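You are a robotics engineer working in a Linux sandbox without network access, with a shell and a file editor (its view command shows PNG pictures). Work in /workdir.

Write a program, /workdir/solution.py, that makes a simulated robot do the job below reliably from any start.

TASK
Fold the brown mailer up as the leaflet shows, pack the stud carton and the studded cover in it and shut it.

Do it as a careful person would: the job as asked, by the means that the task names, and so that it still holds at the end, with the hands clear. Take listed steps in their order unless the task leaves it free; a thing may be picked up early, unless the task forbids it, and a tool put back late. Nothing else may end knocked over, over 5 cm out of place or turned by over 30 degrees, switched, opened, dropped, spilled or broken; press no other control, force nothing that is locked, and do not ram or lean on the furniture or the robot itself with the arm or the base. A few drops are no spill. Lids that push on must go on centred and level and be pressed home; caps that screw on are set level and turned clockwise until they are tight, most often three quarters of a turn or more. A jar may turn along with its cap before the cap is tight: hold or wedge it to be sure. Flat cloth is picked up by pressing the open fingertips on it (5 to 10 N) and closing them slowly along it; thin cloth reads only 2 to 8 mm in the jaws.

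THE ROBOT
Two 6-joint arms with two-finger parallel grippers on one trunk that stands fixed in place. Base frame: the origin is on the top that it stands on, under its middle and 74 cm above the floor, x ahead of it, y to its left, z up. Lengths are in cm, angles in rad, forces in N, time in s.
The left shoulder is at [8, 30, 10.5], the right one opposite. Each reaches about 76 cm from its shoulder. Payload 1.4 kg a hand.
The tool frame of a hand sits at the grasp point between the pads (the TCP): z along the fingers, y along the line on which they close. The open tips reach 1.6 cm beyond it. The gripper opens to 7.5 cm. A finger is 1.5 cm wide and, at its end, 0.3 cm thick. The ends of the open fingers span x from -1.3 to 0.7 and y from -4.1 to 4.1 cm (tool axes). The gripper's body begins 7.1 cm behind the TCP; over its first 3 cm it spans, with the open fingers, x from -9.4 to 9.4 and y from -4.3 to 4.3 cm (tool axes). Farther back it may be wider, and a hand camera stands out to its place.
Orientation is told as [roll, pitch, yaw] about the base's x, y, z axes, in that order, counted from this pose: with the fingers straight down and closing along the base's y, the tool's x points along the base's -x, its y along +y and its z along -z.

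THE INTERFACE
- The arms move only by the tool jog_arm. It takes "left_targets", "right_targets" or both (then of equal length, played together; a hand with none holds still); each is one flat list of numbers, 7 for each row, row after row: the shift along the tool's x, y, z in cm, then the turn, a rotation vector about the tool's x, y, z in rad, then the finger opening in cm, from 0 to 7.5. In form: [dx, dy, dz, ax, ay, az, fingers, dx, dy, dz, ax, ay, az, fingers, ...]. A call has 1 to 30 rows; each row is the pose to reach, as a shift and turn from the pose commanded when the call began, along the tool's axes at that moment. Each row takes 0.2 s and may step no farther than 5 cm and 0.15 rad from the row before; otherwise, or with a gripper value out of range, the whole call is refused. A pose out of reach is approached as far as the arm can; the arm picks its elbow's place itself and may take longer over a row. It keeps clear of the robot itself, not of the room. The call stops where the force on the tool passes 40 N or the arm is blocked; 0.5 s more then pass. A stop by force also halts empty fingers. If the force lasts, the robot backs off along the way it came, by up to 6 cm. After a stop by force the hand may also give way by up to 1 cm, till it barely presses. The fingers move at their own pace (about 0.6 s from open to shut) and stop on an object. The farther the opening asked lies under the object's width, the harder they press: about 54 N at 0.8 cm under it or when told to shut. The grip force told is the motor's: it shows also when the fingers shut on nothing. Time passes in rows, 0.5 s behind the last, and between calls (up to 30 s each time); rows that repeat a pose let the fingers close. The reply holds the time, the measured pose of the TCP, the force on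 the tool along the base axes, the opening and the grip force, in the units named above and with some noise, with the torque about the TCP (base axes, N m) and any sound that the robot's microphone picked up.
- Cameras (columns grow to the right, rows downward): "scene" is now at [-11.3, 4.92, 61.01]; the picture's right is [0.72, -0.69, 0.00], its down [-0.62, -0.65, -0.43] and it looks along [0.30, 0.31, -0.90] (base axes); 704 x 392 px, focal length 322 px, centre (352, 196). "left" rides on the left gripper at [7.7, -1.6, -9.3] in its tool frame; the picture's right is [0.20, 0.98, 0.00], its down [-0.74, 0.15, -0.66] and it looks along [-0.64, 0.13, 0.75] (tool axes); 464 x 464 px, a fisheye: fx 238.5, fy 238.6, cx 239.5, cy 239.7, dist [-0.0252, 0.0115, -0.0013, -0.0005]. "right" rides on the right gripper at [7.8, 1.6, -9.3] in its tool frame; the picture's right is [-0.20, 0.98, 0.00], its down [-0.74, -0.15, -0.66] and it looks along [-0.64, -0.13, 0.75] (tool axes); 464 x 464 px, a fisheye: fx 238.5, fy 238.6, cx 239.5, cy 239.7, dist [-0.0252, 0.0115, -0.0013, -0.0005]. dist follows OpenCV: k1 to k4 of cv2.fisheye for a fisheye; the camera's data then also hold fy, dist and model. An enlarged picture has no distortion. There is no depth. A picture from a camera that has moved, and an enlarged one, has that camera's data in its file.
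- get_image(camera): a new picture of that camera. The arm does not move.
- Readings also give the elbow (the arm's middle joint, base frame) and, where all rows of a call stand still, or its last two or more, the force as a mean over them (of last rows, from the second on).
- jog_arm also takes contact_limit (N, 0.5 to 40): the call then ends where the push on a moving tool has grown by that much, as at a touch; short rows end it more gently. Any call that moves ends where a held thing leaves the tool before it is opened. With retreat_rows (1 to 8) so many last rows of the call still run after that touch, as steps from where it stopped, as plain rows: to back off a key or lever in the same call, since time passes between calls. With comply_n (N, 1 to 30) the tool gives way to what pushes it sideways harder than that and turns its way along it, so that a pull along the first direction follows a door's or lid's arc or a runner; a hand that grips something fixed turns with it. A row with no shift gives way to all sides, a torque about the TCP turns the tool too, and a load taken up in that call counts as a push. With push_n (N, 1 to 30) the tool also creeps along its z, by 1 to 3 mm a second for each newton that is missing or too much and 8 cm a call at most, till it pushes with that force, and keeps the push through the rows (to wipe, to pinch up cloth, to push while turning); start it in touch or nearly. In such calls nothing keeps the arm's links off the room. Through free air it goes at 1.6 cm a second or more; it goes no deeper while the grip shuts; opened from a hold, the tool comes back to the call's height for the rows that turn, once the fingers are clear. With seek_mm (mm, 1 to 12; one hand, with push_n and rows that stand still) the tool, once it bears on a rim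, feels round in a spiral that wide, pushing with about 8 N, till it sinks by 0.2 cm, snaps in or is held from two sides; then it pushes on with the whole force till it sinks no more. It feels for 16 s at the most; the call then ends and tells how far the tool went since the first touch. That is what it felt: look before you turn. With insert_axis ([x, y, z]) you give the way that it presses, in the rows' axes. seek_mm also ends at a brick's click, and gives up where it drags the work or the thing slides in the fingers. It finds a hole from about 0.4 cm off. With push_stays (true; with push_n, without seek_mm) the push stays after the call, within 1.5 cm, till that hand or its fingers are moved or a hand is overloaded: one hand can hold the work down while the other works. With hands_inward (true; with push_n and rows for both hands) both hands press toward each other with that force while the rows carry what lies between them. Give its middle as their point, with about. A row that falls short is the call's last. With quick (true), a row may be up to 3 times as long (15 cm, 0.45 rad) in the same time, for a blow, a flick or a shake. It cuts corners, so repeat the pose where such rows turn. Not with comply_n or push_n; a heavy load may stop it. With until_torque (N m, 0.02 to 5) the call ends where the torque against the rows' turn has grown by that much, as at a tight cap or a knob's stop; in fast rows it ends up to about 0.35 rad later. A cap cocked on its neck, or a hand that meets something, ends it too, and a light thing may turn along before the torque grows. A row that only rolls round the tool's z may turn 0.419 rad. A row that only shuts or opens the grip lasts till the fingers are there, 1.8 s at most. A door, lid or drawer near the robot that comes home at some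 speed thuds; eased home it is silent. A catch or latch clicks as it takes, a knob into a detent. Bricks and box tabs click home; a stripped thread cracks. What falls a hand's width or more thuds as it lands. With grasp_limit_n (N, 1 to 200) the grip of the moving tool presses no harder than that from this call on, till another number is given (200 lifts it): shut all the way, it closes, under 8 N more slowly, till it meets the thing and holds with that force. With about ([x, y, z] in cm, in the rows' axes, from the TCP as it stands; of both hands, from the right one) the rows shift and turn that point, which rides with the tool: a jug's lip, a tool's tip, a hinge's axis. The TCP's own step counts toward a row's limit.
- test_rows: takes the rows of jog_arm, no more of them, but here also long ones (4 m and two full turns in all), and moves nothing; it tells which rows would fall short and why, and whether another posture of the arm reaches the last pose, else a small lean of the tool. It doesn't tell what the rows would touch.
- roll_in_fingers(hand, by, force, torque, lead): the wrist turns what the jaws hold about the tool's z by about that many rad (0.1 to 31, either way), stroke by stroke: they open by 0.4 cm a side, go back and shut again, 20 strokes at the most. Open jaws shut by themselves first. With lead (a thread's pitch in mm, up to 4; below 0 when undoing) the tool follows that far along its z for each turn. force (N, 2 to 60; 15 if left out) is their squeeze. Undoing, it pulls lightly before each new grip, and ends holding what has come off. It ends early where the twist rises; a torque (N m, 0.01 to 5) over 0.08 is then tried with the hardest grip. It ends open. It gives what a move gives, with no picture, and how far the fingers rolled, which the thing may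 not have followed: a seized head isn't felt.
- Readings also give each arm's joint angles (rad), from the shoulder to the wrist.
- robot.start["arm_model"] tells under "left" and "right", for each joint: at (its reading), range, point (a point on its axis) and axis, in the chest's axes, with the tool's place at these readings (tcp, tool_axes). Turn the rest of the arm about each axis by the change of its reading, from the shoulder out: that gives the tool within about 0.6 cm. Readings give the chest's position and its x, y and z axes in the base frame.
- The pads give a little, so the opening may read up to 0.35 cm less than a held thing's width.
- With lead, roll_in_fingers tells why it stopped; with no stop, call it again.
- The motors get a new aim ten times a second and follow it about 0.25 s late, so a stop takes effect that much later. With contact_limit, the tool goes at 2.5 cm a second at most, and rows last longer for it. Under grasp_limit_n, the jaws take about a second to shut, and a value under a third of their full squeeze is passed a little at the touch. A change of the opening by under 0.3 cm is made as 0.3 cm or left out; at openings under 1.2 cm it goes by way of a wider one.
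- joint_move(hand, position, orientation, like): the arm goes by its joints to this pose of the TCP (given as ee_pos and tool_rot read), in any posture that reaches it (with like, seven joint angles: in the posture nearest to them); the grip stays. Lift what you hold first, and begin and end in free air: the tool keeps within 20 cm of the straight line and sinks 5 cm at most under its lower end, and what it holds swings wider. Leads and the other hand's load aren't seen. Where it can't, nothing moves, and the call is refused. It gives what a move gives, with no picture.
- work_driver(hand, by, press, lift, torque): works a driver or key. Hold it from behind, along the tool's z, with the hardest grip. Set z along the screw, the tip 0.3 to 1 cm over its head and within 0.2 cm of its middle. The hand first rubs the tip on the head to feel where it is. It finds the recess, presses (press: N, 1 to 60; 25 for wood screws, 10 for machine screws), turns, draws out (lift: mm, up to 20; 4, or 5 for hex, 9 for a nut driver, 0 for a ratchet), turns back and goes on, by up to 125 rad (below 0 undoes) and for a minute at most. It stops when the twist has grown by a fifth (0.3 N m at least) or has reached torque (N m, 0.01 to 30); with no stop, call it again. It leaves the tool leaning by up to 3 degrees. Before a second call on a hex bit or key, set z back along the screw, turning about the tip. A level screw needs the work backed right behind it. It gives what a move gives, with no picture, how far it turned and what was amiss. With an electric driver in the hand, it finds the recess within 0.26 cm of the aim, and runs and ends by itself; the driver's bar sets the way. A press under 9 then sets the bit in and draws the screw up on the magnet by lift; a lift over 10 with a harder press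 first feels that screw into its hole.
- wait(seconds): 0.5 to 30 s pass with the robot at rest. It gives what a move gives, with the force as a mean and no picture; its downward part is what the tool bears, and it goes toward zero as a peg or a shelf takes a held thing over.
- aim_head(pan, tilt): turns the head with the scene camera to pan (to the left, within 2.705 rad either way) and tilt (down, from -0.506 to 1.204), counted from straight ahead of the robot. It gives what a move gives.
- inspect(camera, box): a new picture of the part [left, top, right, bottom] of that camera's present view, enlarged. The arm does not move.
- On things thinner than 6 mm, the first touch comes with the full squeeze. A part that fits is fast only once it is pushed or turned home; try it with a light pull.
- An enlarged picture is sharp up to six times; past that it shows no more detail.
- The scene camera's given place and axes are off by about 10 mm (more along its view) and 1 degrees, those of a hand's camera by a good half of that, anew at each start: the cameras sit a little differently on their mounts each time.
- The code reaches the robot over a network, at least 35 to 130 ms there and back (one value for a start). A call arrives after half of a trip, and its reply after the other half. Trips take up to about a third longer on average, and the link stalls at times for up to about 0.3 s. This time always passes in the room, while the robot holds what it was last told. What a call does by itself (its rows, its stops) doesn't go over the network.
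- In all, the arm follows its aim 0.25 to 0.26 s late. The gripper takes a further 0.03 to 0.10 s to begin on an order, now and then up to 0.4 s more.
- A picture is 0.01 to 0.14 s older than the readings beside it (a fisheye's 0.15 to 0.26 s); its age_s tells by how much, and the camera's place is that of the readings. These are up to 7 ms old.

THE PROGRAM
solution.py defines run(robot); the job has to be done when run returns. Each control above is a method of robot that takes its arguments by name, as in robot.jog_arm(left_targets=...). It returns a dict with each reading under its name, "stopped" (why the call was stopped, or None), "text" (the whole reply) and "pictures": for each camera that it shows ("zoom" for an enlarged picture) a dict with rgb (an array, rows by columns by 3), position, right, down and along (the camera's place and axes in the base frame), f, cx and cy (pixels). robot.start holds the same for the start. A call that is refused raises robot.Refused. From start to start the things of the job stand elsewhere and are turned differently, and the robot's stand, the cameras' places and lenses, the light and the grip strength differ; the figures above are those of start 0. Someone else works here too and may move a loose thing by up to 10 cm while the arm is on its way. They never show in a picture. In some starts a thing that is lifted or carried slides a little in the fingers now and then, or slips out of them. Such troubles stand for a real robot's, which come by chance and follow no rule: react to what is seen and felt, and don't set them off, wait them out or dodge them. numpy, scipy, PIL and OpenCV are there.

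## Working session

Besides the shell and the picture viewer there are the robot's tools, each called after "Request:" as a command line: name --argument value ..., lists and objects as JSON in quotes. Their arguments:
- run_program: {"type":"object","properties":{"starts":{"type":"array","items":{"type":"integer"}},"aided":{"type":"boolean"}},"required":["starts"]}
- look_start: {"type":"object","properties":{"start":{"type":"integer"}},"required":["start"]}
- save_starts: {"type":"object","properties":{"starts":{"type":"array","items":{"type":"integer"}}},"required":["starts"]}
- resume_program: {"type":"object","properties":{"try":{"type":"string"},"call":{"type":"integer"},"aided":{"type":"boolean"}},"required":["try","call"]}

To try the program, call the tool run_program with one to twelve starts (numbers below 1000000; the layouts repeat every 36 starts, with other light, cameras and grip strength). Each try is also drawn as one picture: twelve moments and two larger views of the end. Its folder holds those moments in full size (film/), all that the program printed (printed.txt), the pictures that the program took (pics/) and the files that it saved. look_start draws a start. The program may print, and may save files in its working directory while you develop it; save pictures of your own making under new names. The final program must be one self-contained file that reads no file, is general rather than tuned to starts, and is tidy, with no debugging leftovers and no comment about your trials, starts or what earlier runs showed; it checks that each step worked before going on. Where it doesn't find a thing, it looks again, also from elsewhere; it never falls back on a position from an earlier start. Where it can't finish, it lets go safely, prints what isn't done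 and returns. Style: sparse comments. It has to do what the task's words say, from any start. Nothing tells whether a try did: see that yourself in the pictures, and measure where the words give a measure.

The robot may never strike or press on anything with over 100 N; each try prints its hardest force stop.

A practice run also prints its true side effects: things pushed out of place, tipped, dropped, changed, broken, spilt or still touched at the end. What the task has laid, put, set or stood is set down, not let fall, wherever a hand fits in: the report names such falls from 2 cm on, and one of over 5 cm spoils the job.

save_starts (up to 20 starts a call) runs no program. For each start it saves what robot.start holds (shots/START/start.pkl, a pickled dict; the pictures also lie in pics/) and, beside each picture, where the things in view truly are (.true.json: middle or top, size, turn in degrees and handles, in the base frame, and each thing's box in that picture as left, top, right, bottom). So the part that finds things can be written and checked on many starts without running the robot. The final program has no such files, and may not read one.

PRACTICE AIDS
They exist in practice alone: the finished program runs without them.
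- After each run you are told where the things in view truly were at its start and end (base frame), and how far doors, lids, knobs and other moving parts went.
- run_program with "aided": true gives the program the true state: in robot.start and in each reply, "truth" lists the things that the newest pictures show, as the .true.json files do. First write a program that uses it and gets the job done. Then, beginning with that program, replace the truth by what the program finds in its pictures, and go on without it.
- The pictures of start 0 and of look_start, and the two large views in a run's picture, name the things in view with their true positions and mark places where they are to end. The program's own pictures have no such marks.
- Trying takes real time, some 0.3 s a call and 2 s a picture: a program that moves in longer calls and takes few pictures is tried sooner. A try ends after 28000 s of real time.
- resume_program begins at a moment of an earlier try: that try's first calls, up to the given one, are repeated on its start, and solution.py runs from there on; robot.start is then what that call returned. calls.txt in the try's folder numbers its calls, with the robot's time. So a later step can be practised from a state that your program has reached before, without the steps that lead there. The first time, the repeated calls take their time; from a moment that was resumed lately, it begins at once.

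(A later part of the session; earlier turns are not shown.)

```bash
cd /workdir; ls; wc -l src/*.py; cat dev/s_all.py; cat dev/h.py
```

```text
dev
pics
runs
shots
solution.py
src
start0
states
viz
  375 src/10_core.py
   65 src/15_box.py
  135 src/20_vision.py
   38 src/25_fit.py
   52 src/30_things.py
  257 src/40_job.py
  205 src/45_pack.py
   87 src/48_hold.py
  197 src/50_fold.py
   88 src/60_lid.py
   89 src/70_run.py
 1588 total
import sys; sys.path.insert(0,'/workdir/dev')
from h import *
def main(j):
    j.snap=lambda *a,**k:None
    j.prepare(); j.mark(f'{len(j.sightings)} {j.res[42:].std():.2f}')
    j.fold_tray(); j.fill(); j.shut(); j.mark('done')
run=dev(main)
import sys,glob,pickle,hashlib,os,time,traceback,importlib
sys.path.insert(0,'/workdir/dev')
_src=''.join(open(f).read() for f in sorted(glob.glob('/workdir/src/*.py')))
if not os.path.exists('/workdir/dev/sol.py') or open('/workdir/dev/sol.py').read()!=_src:
    open(f'/workdir/dev/sol.{os.getpid()}','w').write(_src); os.replace(f'/workdir/dev/sol.{os.getpid()}','/workdir/dev/sol.py')
sys.dont_write_bytecode=True; importlib.invalidate_caches()
import sol
from sol import *
np.set_printoptions(precision=2,suppress=True,linewidth=200)
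SH={'front wall':'FW','back wall':'BW','left front ear':'lFE','right front ear':'rFE','left back ear':'lBE','right back ear':'rBE','left outer wall':'lOW','right outer wall':'rOW','left wall top':'lWT','right wall top':'rWT','left inner wall':'lIW','right inner wall':'rIW','lid':'LID','left lid wing':'lWG','right lid wing':'rWG','tuck flap':'FLAP','brown mailer':'box'}
PN={'FW':'front','BW':'back','LID':'lid','FLAP':'flap',**{c+a:(b,g) for c,g in(('l',1),('r',-1)) for a,b in dict(FE='front ear',BE='back ear',OW='outer',WT='top',IW='inner',WG='wing').items()}}
def key(r): return hashlib.md5(repr([r['time'],list(r['left_joint angles']),list(r['right_joint angles'])]).encode()).hexdigest()[:12]
def _gs(s):
    return {k:v for k,v in s.__dict__.items() if not (isinstance(v,np.ndarray) and v.size>5000)}
View.__getstate__=_gs
class Dev(Job):
    def __init__(s,robot,state=None):
        if 'arm_model' in robot.start and robot.start['time']<0.5:
            super().__init__(robot); s.n=0; s.T={}; s.truth(robot.start)
        else:
            f=f'/workdir/states/{key(robot.start)}.pkl'
            if state or not os.path.exists(f):
                st=os.getcwd().split('start')[-1]
                c=[(abs(float(g.split('_')[-1][:-4])-robot.start['time']),-os.path.getmtime(g),g) for g in glob.glob(f'/workdir/states/s{st}_*.pkl')]
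                f=min(c)[2]; print('nearest state',f,robot.start['time'])
            s.__dict__.update(pickle.load(open(f,'rb'))); s.robot=robot; s.last=robot.start
            for k in ('folds','things','grips'): s.__dict__.setdefault(k,{})
            s.__dict__.setdefault('clicks',0); s.locked=set(s.locked); s.__dict__.setdefault('thwarted',[]); s.__dict__.setdefault('doubted',None); s.overview.rgb=np.zeros((392,704,3),np.uint8)
            for a in s.arms: a.easy=np.clip(a.limits, [-1.3, -0.6, 0.8, -1.3, 0.5, -2], [1.3, 1.3, 2.8, 1.5, 2.6, 2])
    def truth(s,r):
        for t in r.get('truth') or []:
            n=t['name'].replace('brown mailer ',''); s.T[SH.get(n,n)]=t
    def call(s,c,**a):
        s.n+=1; r=super().call(c,**a); s.truth(r)
        s.watch(c)
        if r['stopped']: print(f'   [{s.n}] STOP',r['stopped'])
        elif c=='jog_arm':
            x=[l for l in r['text'].split('\n') if l and not l.startswith(('left_','right_','time','chest','head','left joint','right joint','stops so','hardest'))]
            if x and x!=getattr(s,'_x',None): print(f'   [{s.n}] TXT',str(x)[:400])
            s._x=x
        return r
    def watch(s,c):
        now={n:s.titem(n) for n in THINGS}; now['box']=s.tbox() if 'box' in s.T else None; was=s.__dict__.get('was',{})
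        for n,p in now.items():
            if p is not None and was.get(n) is not None and norm((p-was[n])[:2])>1.5 and min(s.where(a)[0][2] for a in s.arms)>4.5 and s.__dict__.get('wasz',0)>4.5: print(f'   [{s.n}] MOVED',n,was[n],p)
        s.was=now; s.wasz=min(s.where(a)[0][2] for a in s.arms)
    def cheat(s):
        s.box=s.tbox(); s.folds={v:s.T[k]['now'] for k,v in PN.items() if k in s.T}
    def look(s,*g):
        b0,f0=s.box.copy(),dict(s.folds); t=time.process_time(); m=super().look(*g); v,c=s.__dict__.pop('seen')
        tf={n:s.T[k]['now'] for k,n in PN.items() if k in s.T}; e=s.box-s.tbox(); e[2]=wrap(e[2])
        im=v.rgb.copy(); cv2.drawContours(im,cv2.findContours(np.uint8(silhouette(v,s.box,s.folds)),1,1)[0],-1,(0,255,0)); s.save(im,'L')
        pickle.dump(dict(data=dict(rgb=v.rgb,position=v.p,right=v.R[:,0],down=v.R[:,1],along=v.R[:,2],f=v.f[0],cx=v.centre[0],cy=v.centre[1]),clear=c>0,b0=b0,f0=f0,g=g,tb=s.tbox(),tf=tf),open(f'look{s.n:03d}.pkl','wb'))
        NP={n:k for k,n in PN.items()}
        s.log('LOOK %.3f'%m,'err',e,'moved',s.box-b0,' '.join(f'{NP[n]}={a:.0f}/{tf.get(n,0):.0f}' for n,a in s.folds.items() if a!=f0.get(n)),'%.1fs'%(time.process_time()-t)); s.keep()
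        if getattr(s,'help',0) and (norm(e[:2])>1.2 or abs(e[2])>4): s.cheat(); print('   CHEAT')
        return m
    def play(s,rows,*a,**k):
        n=max(map(len,rows.values())); c=t=o=99
        for i in range(n):
            L,R=[x.balls(*rows[x][min(i,len(rows[x])-1)]) if x in rows else x.balls() for x in s.arms]
            c=min(c,(cdist(L[:,:3],R[:,:3])-L[:,3:]-R[:,3]).min()); B=np.vstack([L,R]); t=min(t,(np.hypot(np.maximum(norm(B[:,:2])-4.8,0),np.maximum(B[:,2]-12,0))-B[:,3]).min())
            for b in (L,R): H=np.vstack([b[:36],b[-7:]]); o=min(o,(cdist(H[:,:3],b[36:43,:3])-b[36:43,3]-H[:,3:]).min())
        if c<0.3 or t<0 or o<2: print(f'   [{s.n+1}] TIGHT arms {c:.1f} trunk {t:.1f} own {o:.1f}')
        return super().play(rows,*a,**k)
    def go(s,w,*a,**k):
        super().go(w,*a,**k)
        if getattr(s,'verbose',0): s.tip(list(w)[0],s.verbose if s.verbose!=2 else 0,'.')
    def swing(s,g):
        super().swing(g)
        for a in g:
            d=s.where(a)[0]-a.pose()[0]
            if norm(d)>.6: print(f'   [{s.n}] SAG {a.name[0]}',d,np.degrees(a.angles(s.last)-a.q))
    def log(s,*a): print(f'[{s.n}]',*a)
    def keep(s):
        if 'start' not in os.getcwd(): return
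        d={k:v for k,v in s.__dict__.items() if k not in('robot','last','snap','verbose')}
        f=f'/workdir/states/{key(s.last)}.pkl'; pickle.dump(d,open(f,'wb'))
        g=f"/workdir/states/s{os.getcwd().split('start')[-1]}_{s.last['time']}.pkl"
        if os.path.lexists(g): os.remove(g)
        os.symlink(f,g)
    def mark(s,tag): s.show('MARK '+tag+' t=%.0f'%s.last['time'])
    def titem(s,n):
        t=s.T.get({'carton':'stud carton','cover':'studded cover'}[n]); return t and vec(*t['centre'][:2],t['yaw'])
    def miss(s,n,p):
        t=s.titem(n); return '' if t is None else 'err %.1f %.1f %.0f'%(*(p-t)[:2],wrap(p[2]-t[2],180))
    def tbox(s):
        m=s.T['box']; return vec(*m['centre'][:2],wrap(m['yaw']+90))
    def show(s,tag=''):
        s.keep()
        if 'box' not in s.T: return s.log(tag)
        m=s.T['box']
        s.log(tag,'box',s.tbox(),f"tilt {m['tilt']}" if m.get('tilt') else '',' '.join(f"{k}={s.T[k]['now']:.0f}" for k in SH.values() if k in s.T and abs(s.T[k].get('now',0))>=1.5))
    def rep(s,a):
        p,R=s.where(a); c,C=a.pose()
        print(f'     {a.name[0]} p',p,'dp',p-c,'dR',np.degrees(turn_of(R@C.T)).round(1),'F',s.last[a.name+'_ft_force'],'op',s.gap(a))
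    def tip(s,a,f=0,tag=''):
        p,R=s.where(a); t=(p+a.side*f*R[:,1]*s.gap(a)/2-[*s.box[:2],0])@rz(s.box[2])*[1,a.side,1]
        s.show(f"{tag} tip {t} F{s.last[a.name+'_ft_force']} op {s.gap(a)}")
    def snap(s,P=None,half=14,tag=None):
        if not hasattr(s,'cam') or s.cam[0]!=list(s.last['head pan, tilt']): s.cam=list(s.last['head pan, tilt']),s.picture()
        v=s.cam[1]; P=placed((0,0,3),s.box) if P is None else np.array(P,float)
        q=v.project(P); k=v.f[0]/((P-v.p)@v.R[:,2])*half
        z=s.picture(box=[max(0,q[0]-k*1.5),max(0,q[1]-k),min(704,q[0]+k*1.5),min(392,q[1]+k)]); s.save(z,tag); return z
    def save(s,v,tag=None):
        cv2.imwrite(f'v{s.n:03d}{tag or ""}.png',(v.rgb if isinstance(v,View) else v)[...,::-1])
def dev(f):
    def run(robot):
        sys.stdout=open('log.txt','w',buffering=1); j=Dev(robot)
        try: f(j)
        except Exception: print(traceback.format_exc()[-900:])
    return run
```

```bash
cd /workdir; cat src/10_core.py src/15_box.py
```

```text
"""Folds the roll-end mailer, packs the carton and the cover in it and shuts it."""
import re
import traceback
from contextlib import suppress
from functools import partial

import cv2
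import numpy as np
from scipy.optimize import least_squares
from scipy.spatial.distance import cdist
from scipy.spatial.transform import Rotation

UP = np.array([0.0, 0.0, 1.0])
DOWN = np.diag([-1.0, 1.0, -1.0])
TIP = np.array([0.15, 0.0, 1.6])  # fingertips in the tool frame; all poses below are of this point
JOINTS = [0, 1, 3, 4, 5, 6]
FRICTION_LAG = np.radians([0.25, 0.45, 0.6, 0.3, 0.45, 0.4])
OPEN = 7.5
MAST_BALLS = np.vstack([(0, 0, 2, 5.3), (0, 0, 7, 3.8), np.linspace((0, 0, 10, 2.5), (-10, 0, 55, 2.5), 16)])
FOOT_BALLS = np.array([(0, 0, 0, 4.0), (-3, 0, 0, 3.5), *((6, y, 1, 4) for y in (-37, -30, -23, 23, 30, 37))])
TOUCH = 0.4  # cm a row while meeting something hard
FINGER_BALLS = [(-0.25, 0.15, -0.5, 0.5), (-0.8, 0.3, -1.7, 0.9), (-0.5, 0.6, -3.5, 1.0), (-2.5, 0.6, -3.5, 1.0),
                (-4.3, 0.8, -5.2, 1.2), (-0.9, 1.0, -5.2, 1.4), (-1, 1.6, -7.2, 1.8), (-4, 1.6, -7.2, 1.7),
                (-7, 1.4, -7.5, 1.5), (-9.3, 1.4, -7.8, 1.4)]
HAND_BALLS = np.array([*((x, y, -9.5, 1.7) for x in (-1, -4.6, -8.3) for y in (-2.9, 0, 2.9)), (-8.5, 0, -11.5, 1.8),
                       (-4.6, 0, -12, 3.1), (-4.6, 0, -15, 3.1), (0, -0.6, -13.8, 1), (2.5, -0.9, -13.5, 1),
                       (5, -1.3, -13.1, 1), (8.2, -1.7, -12.4, 2.1)])


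class Failed(Exception):
    pass


class Lost(Failed):
    """What the hand should hold is not in it."""


def turn(vector):
    return Rotation.from_rotvec(vector).as_matrix()


def turn_of(matrix):
    return Rotation.from_matrix(matrix).as_rotvec()


def rx(deg):
    return turn([np.radians(deg), 0, 0])


def ry(deg):
    return turn([0, np.radians(deg), 0])


def rz(deg):
    return turn([0, 0, np.radians(deg)])


def sin(deg):
    return np.sin(np.radians(deg))


def cos(deg):
    return np.cos(np.radians(deg))


def bearing(v):
    return np.degrees(np.arctan2(v[1], v[0]))


def wrap(deg, period=360):
    return (deg + period / 2) % period - period / 2


def norm(v):
    return np.linalg.norm(v, axis=-1)


def unit(v):
    v = np.asarray(v, float)
    return v / (norm(v)[..., None] + 1e-12)


def vec(*values):
    return np.array(values, float)


def between(key, table):
    """Interpolates a table of rows of numbers."""
    return [np.interp(key, list(table), column) for column in zip(*table.values())]


def apart_from(balls, others):
    """The least gap between two sets of spheres, given as rows of x, y, z and radius."""
    return (cdist(balls[:, :3], others[:, :3]) - others[:, 3] - balls[:, 3:]).min()


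def foot_gaps(points):
    """How far each point lies from the arms' feet."""
    return norm(np.maximum(np.abs(np.c_[points[:, 0] - 6, np.abs(points[:, 1]) - 30, points[:, 2]]) - (3.7, 10, 5.3), 0))


def body_gap(balls):
    """How far an arm stays from the head's mast, and its hand from its upper arm and both arms' feet."""
    hand, upper_arm = balls[:36], balls[36:43]
    return min(apart_from(balls, MAST_BALLS), apart_from(hand, upper_arm) - 0.5, (foot_gaps(hand) - hand[:, 3]).min() - 1.2)


class Arm:
    """Kinematics of one arm. `fit` holds joint offsets, base error and camera mount error."""

    PRIOR = np.r_[0.01, 0.01, 0.015, [0.035] * 3, 0.7, 0.7, 0.3, [0.012] * 3, [0.5] * 3, [0.008] * 3]

    def __init__(self, name, start):
        model, chest = start["arm_model"][name], np.array(start["chest position"])
        self.name = name
        self.side = 1 if name == "left" else -1
        self.zero = np.array(model["at"])[JOINTS]
        self.limits = np.array(model["range"])[JOINTS].T + [[0.02], [-0.02]]
        self.easy = np.clip(self.limits, [-1.3, -0.6, 0.8, -1.3, 0.5, -2], [1.3, 1.3, 2.8, 1.5, 2.6, 2])
        self.points = np.array(model["point"])[JOINTS] + chest
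        self.axes = unit(np.array(model["axis"])[JOINTS])
        self.R0 = turn(turn_of(np.array(model["tool_axes"]).T))
        self.p0 = np.array(model["tcp"]) + chest + self.R0 @ TIP
        self.base = self.points[0] * [1, 1, 0]
        self.fit = np.zeros(18)
        self.opening = OPEN
        self.sync(start)

    def angles(self, reply):
        return np.array(reply[self.name + "_joint angles"])[JOINTS]

    def reading(self, reply):
        R = Rotation.from_euler("xyz", reply[self.name + "_tool_rot"]).as_matrix() @ DOWN
        return np.array(reply[self.name + "_ee_pos"]) + R @ TIP, R

    def sync(self, reply):
        self.q = self.angles(reply)
        self.lead = np.zeros(6)
        self.commanded = self.reading(reply)

    def settle(self, reply):
        """Takes up the drift that stopped calls leave between the commands and the arm, at rest in free air."""
        self.q = self.q + 0.8 * (self.angles(reply) - self.q)
        self.commanded = self.chain(self.q + self.lead)[:2]

    def chain(self, q):
        R, t, points, axes = np.eye(3), np.zeros(3), [], []
        for point, axis, step in zip(self.points, self.axes, turn(self.axes * (q - self.zero)[:, None])):
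            points.append(R @ point + t)
            axes.append(R @ axis)
            R = R @ step
            t = points[-1] - R @ point
        return R @ self.p0 + t, R @ self.R0, np.array(points), np.array(axes)

    def pose(self, q=None):
        p, R, _, _ = self.chain((self.q if q is None else q) + self.fit[:6])
        lean = turn(self.fit[9:12])
        return lean @ (p - self.base) + self.base + self.fit[6:9], lean @ R

    def balls(self, q=None, opening=None):
        """The arm's shape as spheres: rows of x, y, z and radius."""
        p, R, (_, shoulder, elbow, wrist, _, roll), axes = self.chain((self.q if q is None else q) + self.fit[:6])
        knee = elbow + 0.06 * (wrist - elbow) + 0.22 * np.cross(wrist - elbow, axes[2])
        hub = roll + 3.7 * self.side * axes[5]
        half = (self.opening if opening is None else opening) / 2
        fingers = [(x, side * (y + half), z, r) for x, y, z, r in FINGER_BALLS for side in (1, -1)]
        hand = np.vstack([fingers, HAND_BALLS * [1, self.side, 1, 1]])
        hand[:, :3] = p + hand[:, :3] @ R.T
        links = [(shoulder, elbow, 3.8, 7), (elbow - 1.5 * axes[2], knee - axes[2], 4.2, 2),
                 (elbow + 1.5 * axes[2], knee + axes[2], 4.2, 2), (knee, wrist, 3.9, 8), (wrist, hub, 3.9, 3),
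                 (hub, hub + 8 * self.side * axes[4], 3.7, 4)]
        balls = np.vstack([hand] + [np.linspace([*a, r], [*b, r], count) for a, b, r, count in links])
        return balls + [*self.fit[6:9], 0]

    def solve(self, p, R, q=None):
        """Joint readings at which the fingertips truly have this pose, and the miss in cm."""
        lean = turn(self.fit[9:12]).T
        p, R = lean @ (p - self.base - self.fit[6:9]) + self.base, lean @ R
        if q is None:
            q = vec(-self.side * np.radians(bearing(p - self.base)), 0.4, 1.5, 1.0, 1.57, 0)
        for _ in range(40):
            at, At, points, axes = self.chain(q + self.fit[:6])
            miss = np.r_[p - at, 20 * turn_of(R @ At.T)]
            if norm(miss) < 0.01:
                break
            J = np.vstack([np.cross(axes, at - points).T, 20 * axes.T])
            step = J.T @ np.linalg.solve(J @ J.T + np.eye(6), miss)
            q = np.clip(q + step * min(1, 0.5 / np.abs(step).max()), *self.limits)
        return q, norm(miss)

    def line(self, q, goal, count):
        """Joint rows along the straight line from q to the goal pose."""
        p, R = self.pose(q)
        swing, rows = turn_of(R.T @ goal[1]), []
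        for f in np.arange(1, count + 1) / count:
            q, miss = self.solve(p + f * (goal[0] - p), R @ turn(f * swing), q)
            if miss > 1.5:
                raise Failed(f"the {self.name} arm cannot reach {np.round(goal[0], 1)}")
            rows.append(q)
        return rows

    def targets(self, rows):
        """jog_arm numbers for these rows; each joint is led by what friction makes it lag."""
        p0, R0 = self.commanded
        numbers = []
        for q, opening in rows:
            self.lead = np.clip(self.lead + 2 * (q - self.q), -FRICTION_LAG, FRICTION_LAG)
            self.q, self.opening = q, float(np.clip(opening, 0, OPEN))
            self.commanded = p, R = self.chain(q + self.lead)[:2]
            numbers += [*(R0.T @ (p - R @ TIP - p0) + TIP), *turn_of(R0.T @ R), self.opening]
        return [round(float(x), 5) for x in numbers]


class Rig:
    """Both arms and the cameras, in one calibrated frame."""

    HEAD_PRIOR = np.r_[1.5, 0.7, 0.7, [0.015] * 3]

    def __init__(self, robot):
        self.robot = robot
        self.last = robot.start
        self.left, self.right = self.arms = Arm("left", robot.start), Arm("right", robot.start)
        self.head_fit = np.zeros(6)
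        self.gaze = self.overview = None
        self.clicks = 0

    def call(self, control, **arguments):
        reply = getattr(self.robot, control)(**arguments)
        self.last = {**self.last, **reply, "pictures": None}
        self.clicks += str(reply.get("heard")).count("click")
        return reply

    def other(self, arm):
        return self.right if arm is self.left else self.left

    def where(self, arm):
        return arm.pose(arm.angles(self.last))

    def gap(self, arm):
        return self.last[arm.name + "_opening"]

    def play(self, rows, hold=0, loaded=False, **options):
        """Plays {arm: [(joints, opening), ...]}. It goes on after card that shifts in the jaws or a slight shortfall."""
        total, shortfalls = max(len(r) for r in rows.values()) + hold, 0
        rows = {arm: r + r[-1:] * (total - len(r)) for arm, r in rows.items()}
        while any(rows.values()):
            targets = {arm.name + "_targets": arm.targets(r[:30]) for arm, r in rows.items()}
            reply = self.call("jog_arm", **targets, **options)
            slip = re.search(r"row (\d+).*left the tool", reply["stopped"] or "")
            short = re.search(r"out of reach.*\(row (\d+):.*short by ([\d.]+) cm and ([\d.]+) rad", reply["text"])
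            if not (reply["stopped"] or "out of reach" in reply["text"]):
                rows = {arm: r[30:] for arm, r in rows.items()}
                continue
            for arm in rows:
                arm.sync(self.last)
            if slip and loaded:
                raise Lost("it slipped out")
            shortfalls += not slip
            if not (slip or short and float(short[2]) < 1.2 and float(short[3]) < 0.15 and shortfalls < 12):
                raise Failed(f"a move ended early ({reply['stopped'] or 'out of reach'})")
            rows = {arm: r[int(slip[1]) - 1 if slip else int(short[1]):] for arm, r in rows.items()}
            for arm, r in rows.items():
                r[:1] = [(x, opening) for q, opening in r[:1] for x in self.joint_rows(arm, arm.q, q)]

    def go(self, ways, step=1.5, hold=0, **options):
        """Moves {arm: [(place, axes, opening[, step]), ...]} on straight lines, the arms in step."""
        rows = {arm: [(arm.q, arm.opening)] for arm in ways}
        for i in range(max(len(way) for way in ways.values())):
            goals = {arm: way[min(i, len(way) - 1)] for arm, way in ways.items()}
            count = 1
            for arm, goal in goals.items():
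                p, R = arm.pose(rows[arm][-1][0])
                pace = (*goal, step)[3]
                count = max(count, norm(goal[0] - p) / pace, abs(goal[2] - rows[arm][-1][1]) / (2 * pace),
                            norm(turn_of(R.T @ goal[1])) / min(0.1, 0.1 * pace))
            count = int(np.ceil(count - 0.01))
            for arm, goal in goals.items():
                q, opening = rows[arm][-1]
                rows[arm] += zip(arm.line(q, goal, count), np.linspace(opening, goal[2], count + 1)[1:])
        self.play({arm: r[1:] for arm, r in rows.items()}, hold, **options)

    def trace(self, arm, way, most, lead=0.0, **options):
        """Follows poses against a spring, leading each by what the soft arm fell short. Returns the last shortfall."""
        for p, *rest in way:
            self.go({arm: [(p + lead, *rest)]}, **options)
            short = p - self.where(arm)[0]
            lead = np.clip(lead + 0.8 * short, -most, most)
        return short

    def room(self, balls, others):
        """How far an arm stays from other spheres, the robot's body, the table and the leaflet."""
        ground = np.minimum(balls[:, 2], balls[:, 0] + 4 + 0.3 * balls[:, 2]) - balls[:, 3]
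        return min(apart_from(balls, others), body_gap(balls), ground.min())

    def joint_rows(self, arm, a, b):
        poses = [arm.pose(q) for q in np.linspace(a, b, 7)]
        count = max(max(norm(p - P) / 3.5, norm(turn_of(r.T @ R)) / 0.11) for (p, r), (P, R) in zip(poses, poses[1:]))
        return list(np.linspace(a, b, int(6 * count) + 2)[1:])

    def route(self, arm, goal, opening):
        """Joint rows to the goal through free air, by way of other postures if need be."""
        others = np.vstack([self.other(arm).balls() + [0, 0, 0, 1], self.obstacles()])

        def room(q):
            return min(self.room(arm.balls(q, width), others) for width in {opening, arm.opening})

        ends = [(q, room(q) - 0.3) for q in (arm.q, goal)]

        def free(a, b):
            count = int(np.abs(b - a).max() / 0.05) + 2
            postures = np.linspace(a, b, count)[np.argsort(np.arange(count) * 0.618 % 1)[::-1]]
            return all(room(q) > min(2, *(r + 3 * np.abs(q - end).max() for end, r in ends)) for q in postures)

        way, random = [arm.q, goal], np.random.default_rng(0)
        for spread in np.linspace(0.1, 0.9, 1500):
            if all(free(a, b) for a, b in zip(way, way[1:])):
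                return [(q, opening) for a, b in zip(way, way[1:]) for q in self.joint_rows(arm, a, b)]
            shares = np.sort(random.uniform(0, 1, (1 + (spread > 0.25), 1)), 0)
            detour = random.normal(0, spread, 6) + random.normal(0, spread / 3, (len(shares), 6))
            way = [arm.q, *np.clip(arm.q + shares * (goal - arm.q) + detour, *arm.easy), goal]
        raise Failed(f"no free way was found for the {arm.name} arm")

    def swing(self, goals):
        """Moves {arm: (place, axes, opening)} through free air, one arm after the other."""
        for arm, (p, R, opening, *_) in goals.items():
            q, miss = arm.solve(p, R)
            if miss > 1.5:
                raise Failed(f"the {arm.name} arm cannot reach {np.round(p, 1)}")
            if np.abs(q - arm.q).max() > 0.04 or opening != arm.opening:
                self.play({arm: self.route(arm, q, opening)}, hold=1)
                arm.settle(self.last)

    def shifted(self, arm, by, opening=None):
        p, R = arm.pose()
        return p + by, R, arm.opening if opening is None else opening

    def raised(self, arm, z, opening=None):
        return self.shifted(arm, (z - arm.pose()[0][2]) * UP, opening)

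    def aim(self, point):
        """Turns the head to a point and returns its new view."""
        offset = point - vec(-10, 0, 61)
        tilt = np.arctan2(-offset[2], norm(offset[:2]))
        self.call("aim_head", pan=float(np.radians(bearing(offset))), tilt=float(min(tilt, 1.2)))
        self.gaze, self.overview = point, self.picture()
        return self.overview

    def picture(self, camera="scene", box=None):
        if box is None:
            data = self.call("get_image", camera=camera)["pictures"][camera]
        else:
            data = self.call("inspect", camera=camera, box=[int(b) for b in box])["pictures"]["zoom"]
        view = View(data, camera, self.last)
        view.p, view.R = self.camera_pose(view)
        return view

    def close_up(self, point, half):
        """An enlarged picture by the head camera of what lies within `half` cm of a point."""
        view = self.overview
        pixel, size = view.project(point), view.f[0] * half / ((point - view.p) @ view.R[:, 2])
        return self.picture(box=np.clip([pixel - size, pixel + size], 0, view.rgb.shape[1::-1]).ravel())

    def camera_pose(self, view):
        p, R = view.told
        if view.camera == "scene":
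            pan, tilt = np.degrees(view.reply["head pan, tilt"])
            head = rz(pan) @ ry(tilt)
            return p + head @ self.head_fit[:3], turn(head @ self.head_fit[3:]) @ R
        arm = getattr(self, view.camera)
        read_p, read_R = arm.reading(view.reply)
        true_p, true_R = arm.pose(arm.angles(view.reply))
        return (true_p + true_R @ (read_R.T @ (p - read_p) + arm.fit[12:15]),
                true_R @ turn(arm.fit[15:]) @ read_R.T @ R)



THICK = 0.3


def blank_panels():
    """Name: parent, a point and the direction of its crease, and its outline on the flat blank.

    X runs from the floor's middle toward the lid, Y to the left. Paired panels are named (kind, side).
    """
    def both(*points):
        return [*points, *((x, -y) for x, y in points[::-1])]

    ear = [(12.05, 10.5), (11.8, 13.74), (10.46, 16.24), (6.88, 16.24), (6.48, 15.85), (6.48, 10.5)]
    panels = {
        "floor": (None, (0, 0), (0, 1), both((-6.15, 10.83), (6.15, 10.83))),
        "front": ("floor", (-6.15, 0), (0, 1), both((-12.28, 10.5), (-6.15, 10.5))),
        "back": ("floor", (6.15, 0), (0, -1), both((6.15, 10.5), (12.24, 10.5))),
        "lid": ("back", (12.24, 0), (0, -1), both((12.24, 9.7), (24.26, 9.7))),
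        "flap": ("lid", (24.26, 0), (0, -1), both((24.26, 9.22), (27.5, 9.22), (28.6, 8.93), (29.4, 8.12), (29.7, 7)))}
    for side in (1, -1):
        for kind, parent, y, outline in [
                ("front ear", "front", 10.5, [(-x, y) for x, y in ear]),
                ("back ear", "back", 10.5, ear),
                ("outer", "floor", 10.83, [(-6.24, 10.83), (-6.24, 16.94), (6.24, 16.94), (6.24, 10.83)]),
                ("top", ("outer", side), 16.94, [(-5.9, 16.94), (-5.9, 17.6), (5.9, 17.6), (5.9, 16.94)]),
                ("inner", ("top", side), 17.6, [(-5.88, 17.6), (-5.67, 23.5), (5.67, 23.5), (5.88, 17.6)]),
                ("wing", "lid", 9.7, [(12.6, 9.7), (12.75, 10.67), (13.35, 11.8), (14.25, 12.7), (15.9, 13.85),
                                      (17.65, 14.85), (21.8, 14.85), (23.62, 9.7)])]:
            panels[kind, side] = parent, (0, side * y), (side, 0), [(x, side * y) for x, y in outline]
    return panels


PANELS = blank_panels()


def placed(points, place):
    """Points of a thing's own frame in the base frame; place is x, y and yaw in degrees."""
    return np.asarray(points, float) @ rz(place[2]).T + vec(place[0], place[1], 0)


def lifted(points, z=0.0):
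    return np.c_[points, np.full(len(points), z)]


def panel_frames(place, folds):
    """For each panel the turn and shift that carry it from the flat blank to where it is."""
    frames = {None: (rz(place[2]), vec(place[0], place[1], 0))}
    turns = turn([np.radians(folds.get(name, 0)) * vec(*axis, 0) for name, (_, _, axis, _) in PANELS.items()])
    for (name, (parent, point, _, _)), step in zip(PANELS.items(), turns):
        (R, t), point = frames[parent], vec(*point, THICK / 2)
        frames[name] = R @ step, t + R @ (point - step @ point)
    return frames


def panel_points(outline, spacing=1.4):
    """Points that cover a convex outline."""
    outline = np.array(outline)
    rim = np.vstack([np.linspace(a, b, int(norm(b - a) / spacing) + 1, endpoint=False)
                     for a, b in zip(outline, np.roll(outline, -1, 0))])
    return lifted(np.vstack([rim + share * (rim.mean(0) - rim) for share in (0, 0.35, 0.7)]), THICK / 2)


PANEL_POINTS = {name: panel_points(panel[3]) for name, panel in PANELS.items()}
```

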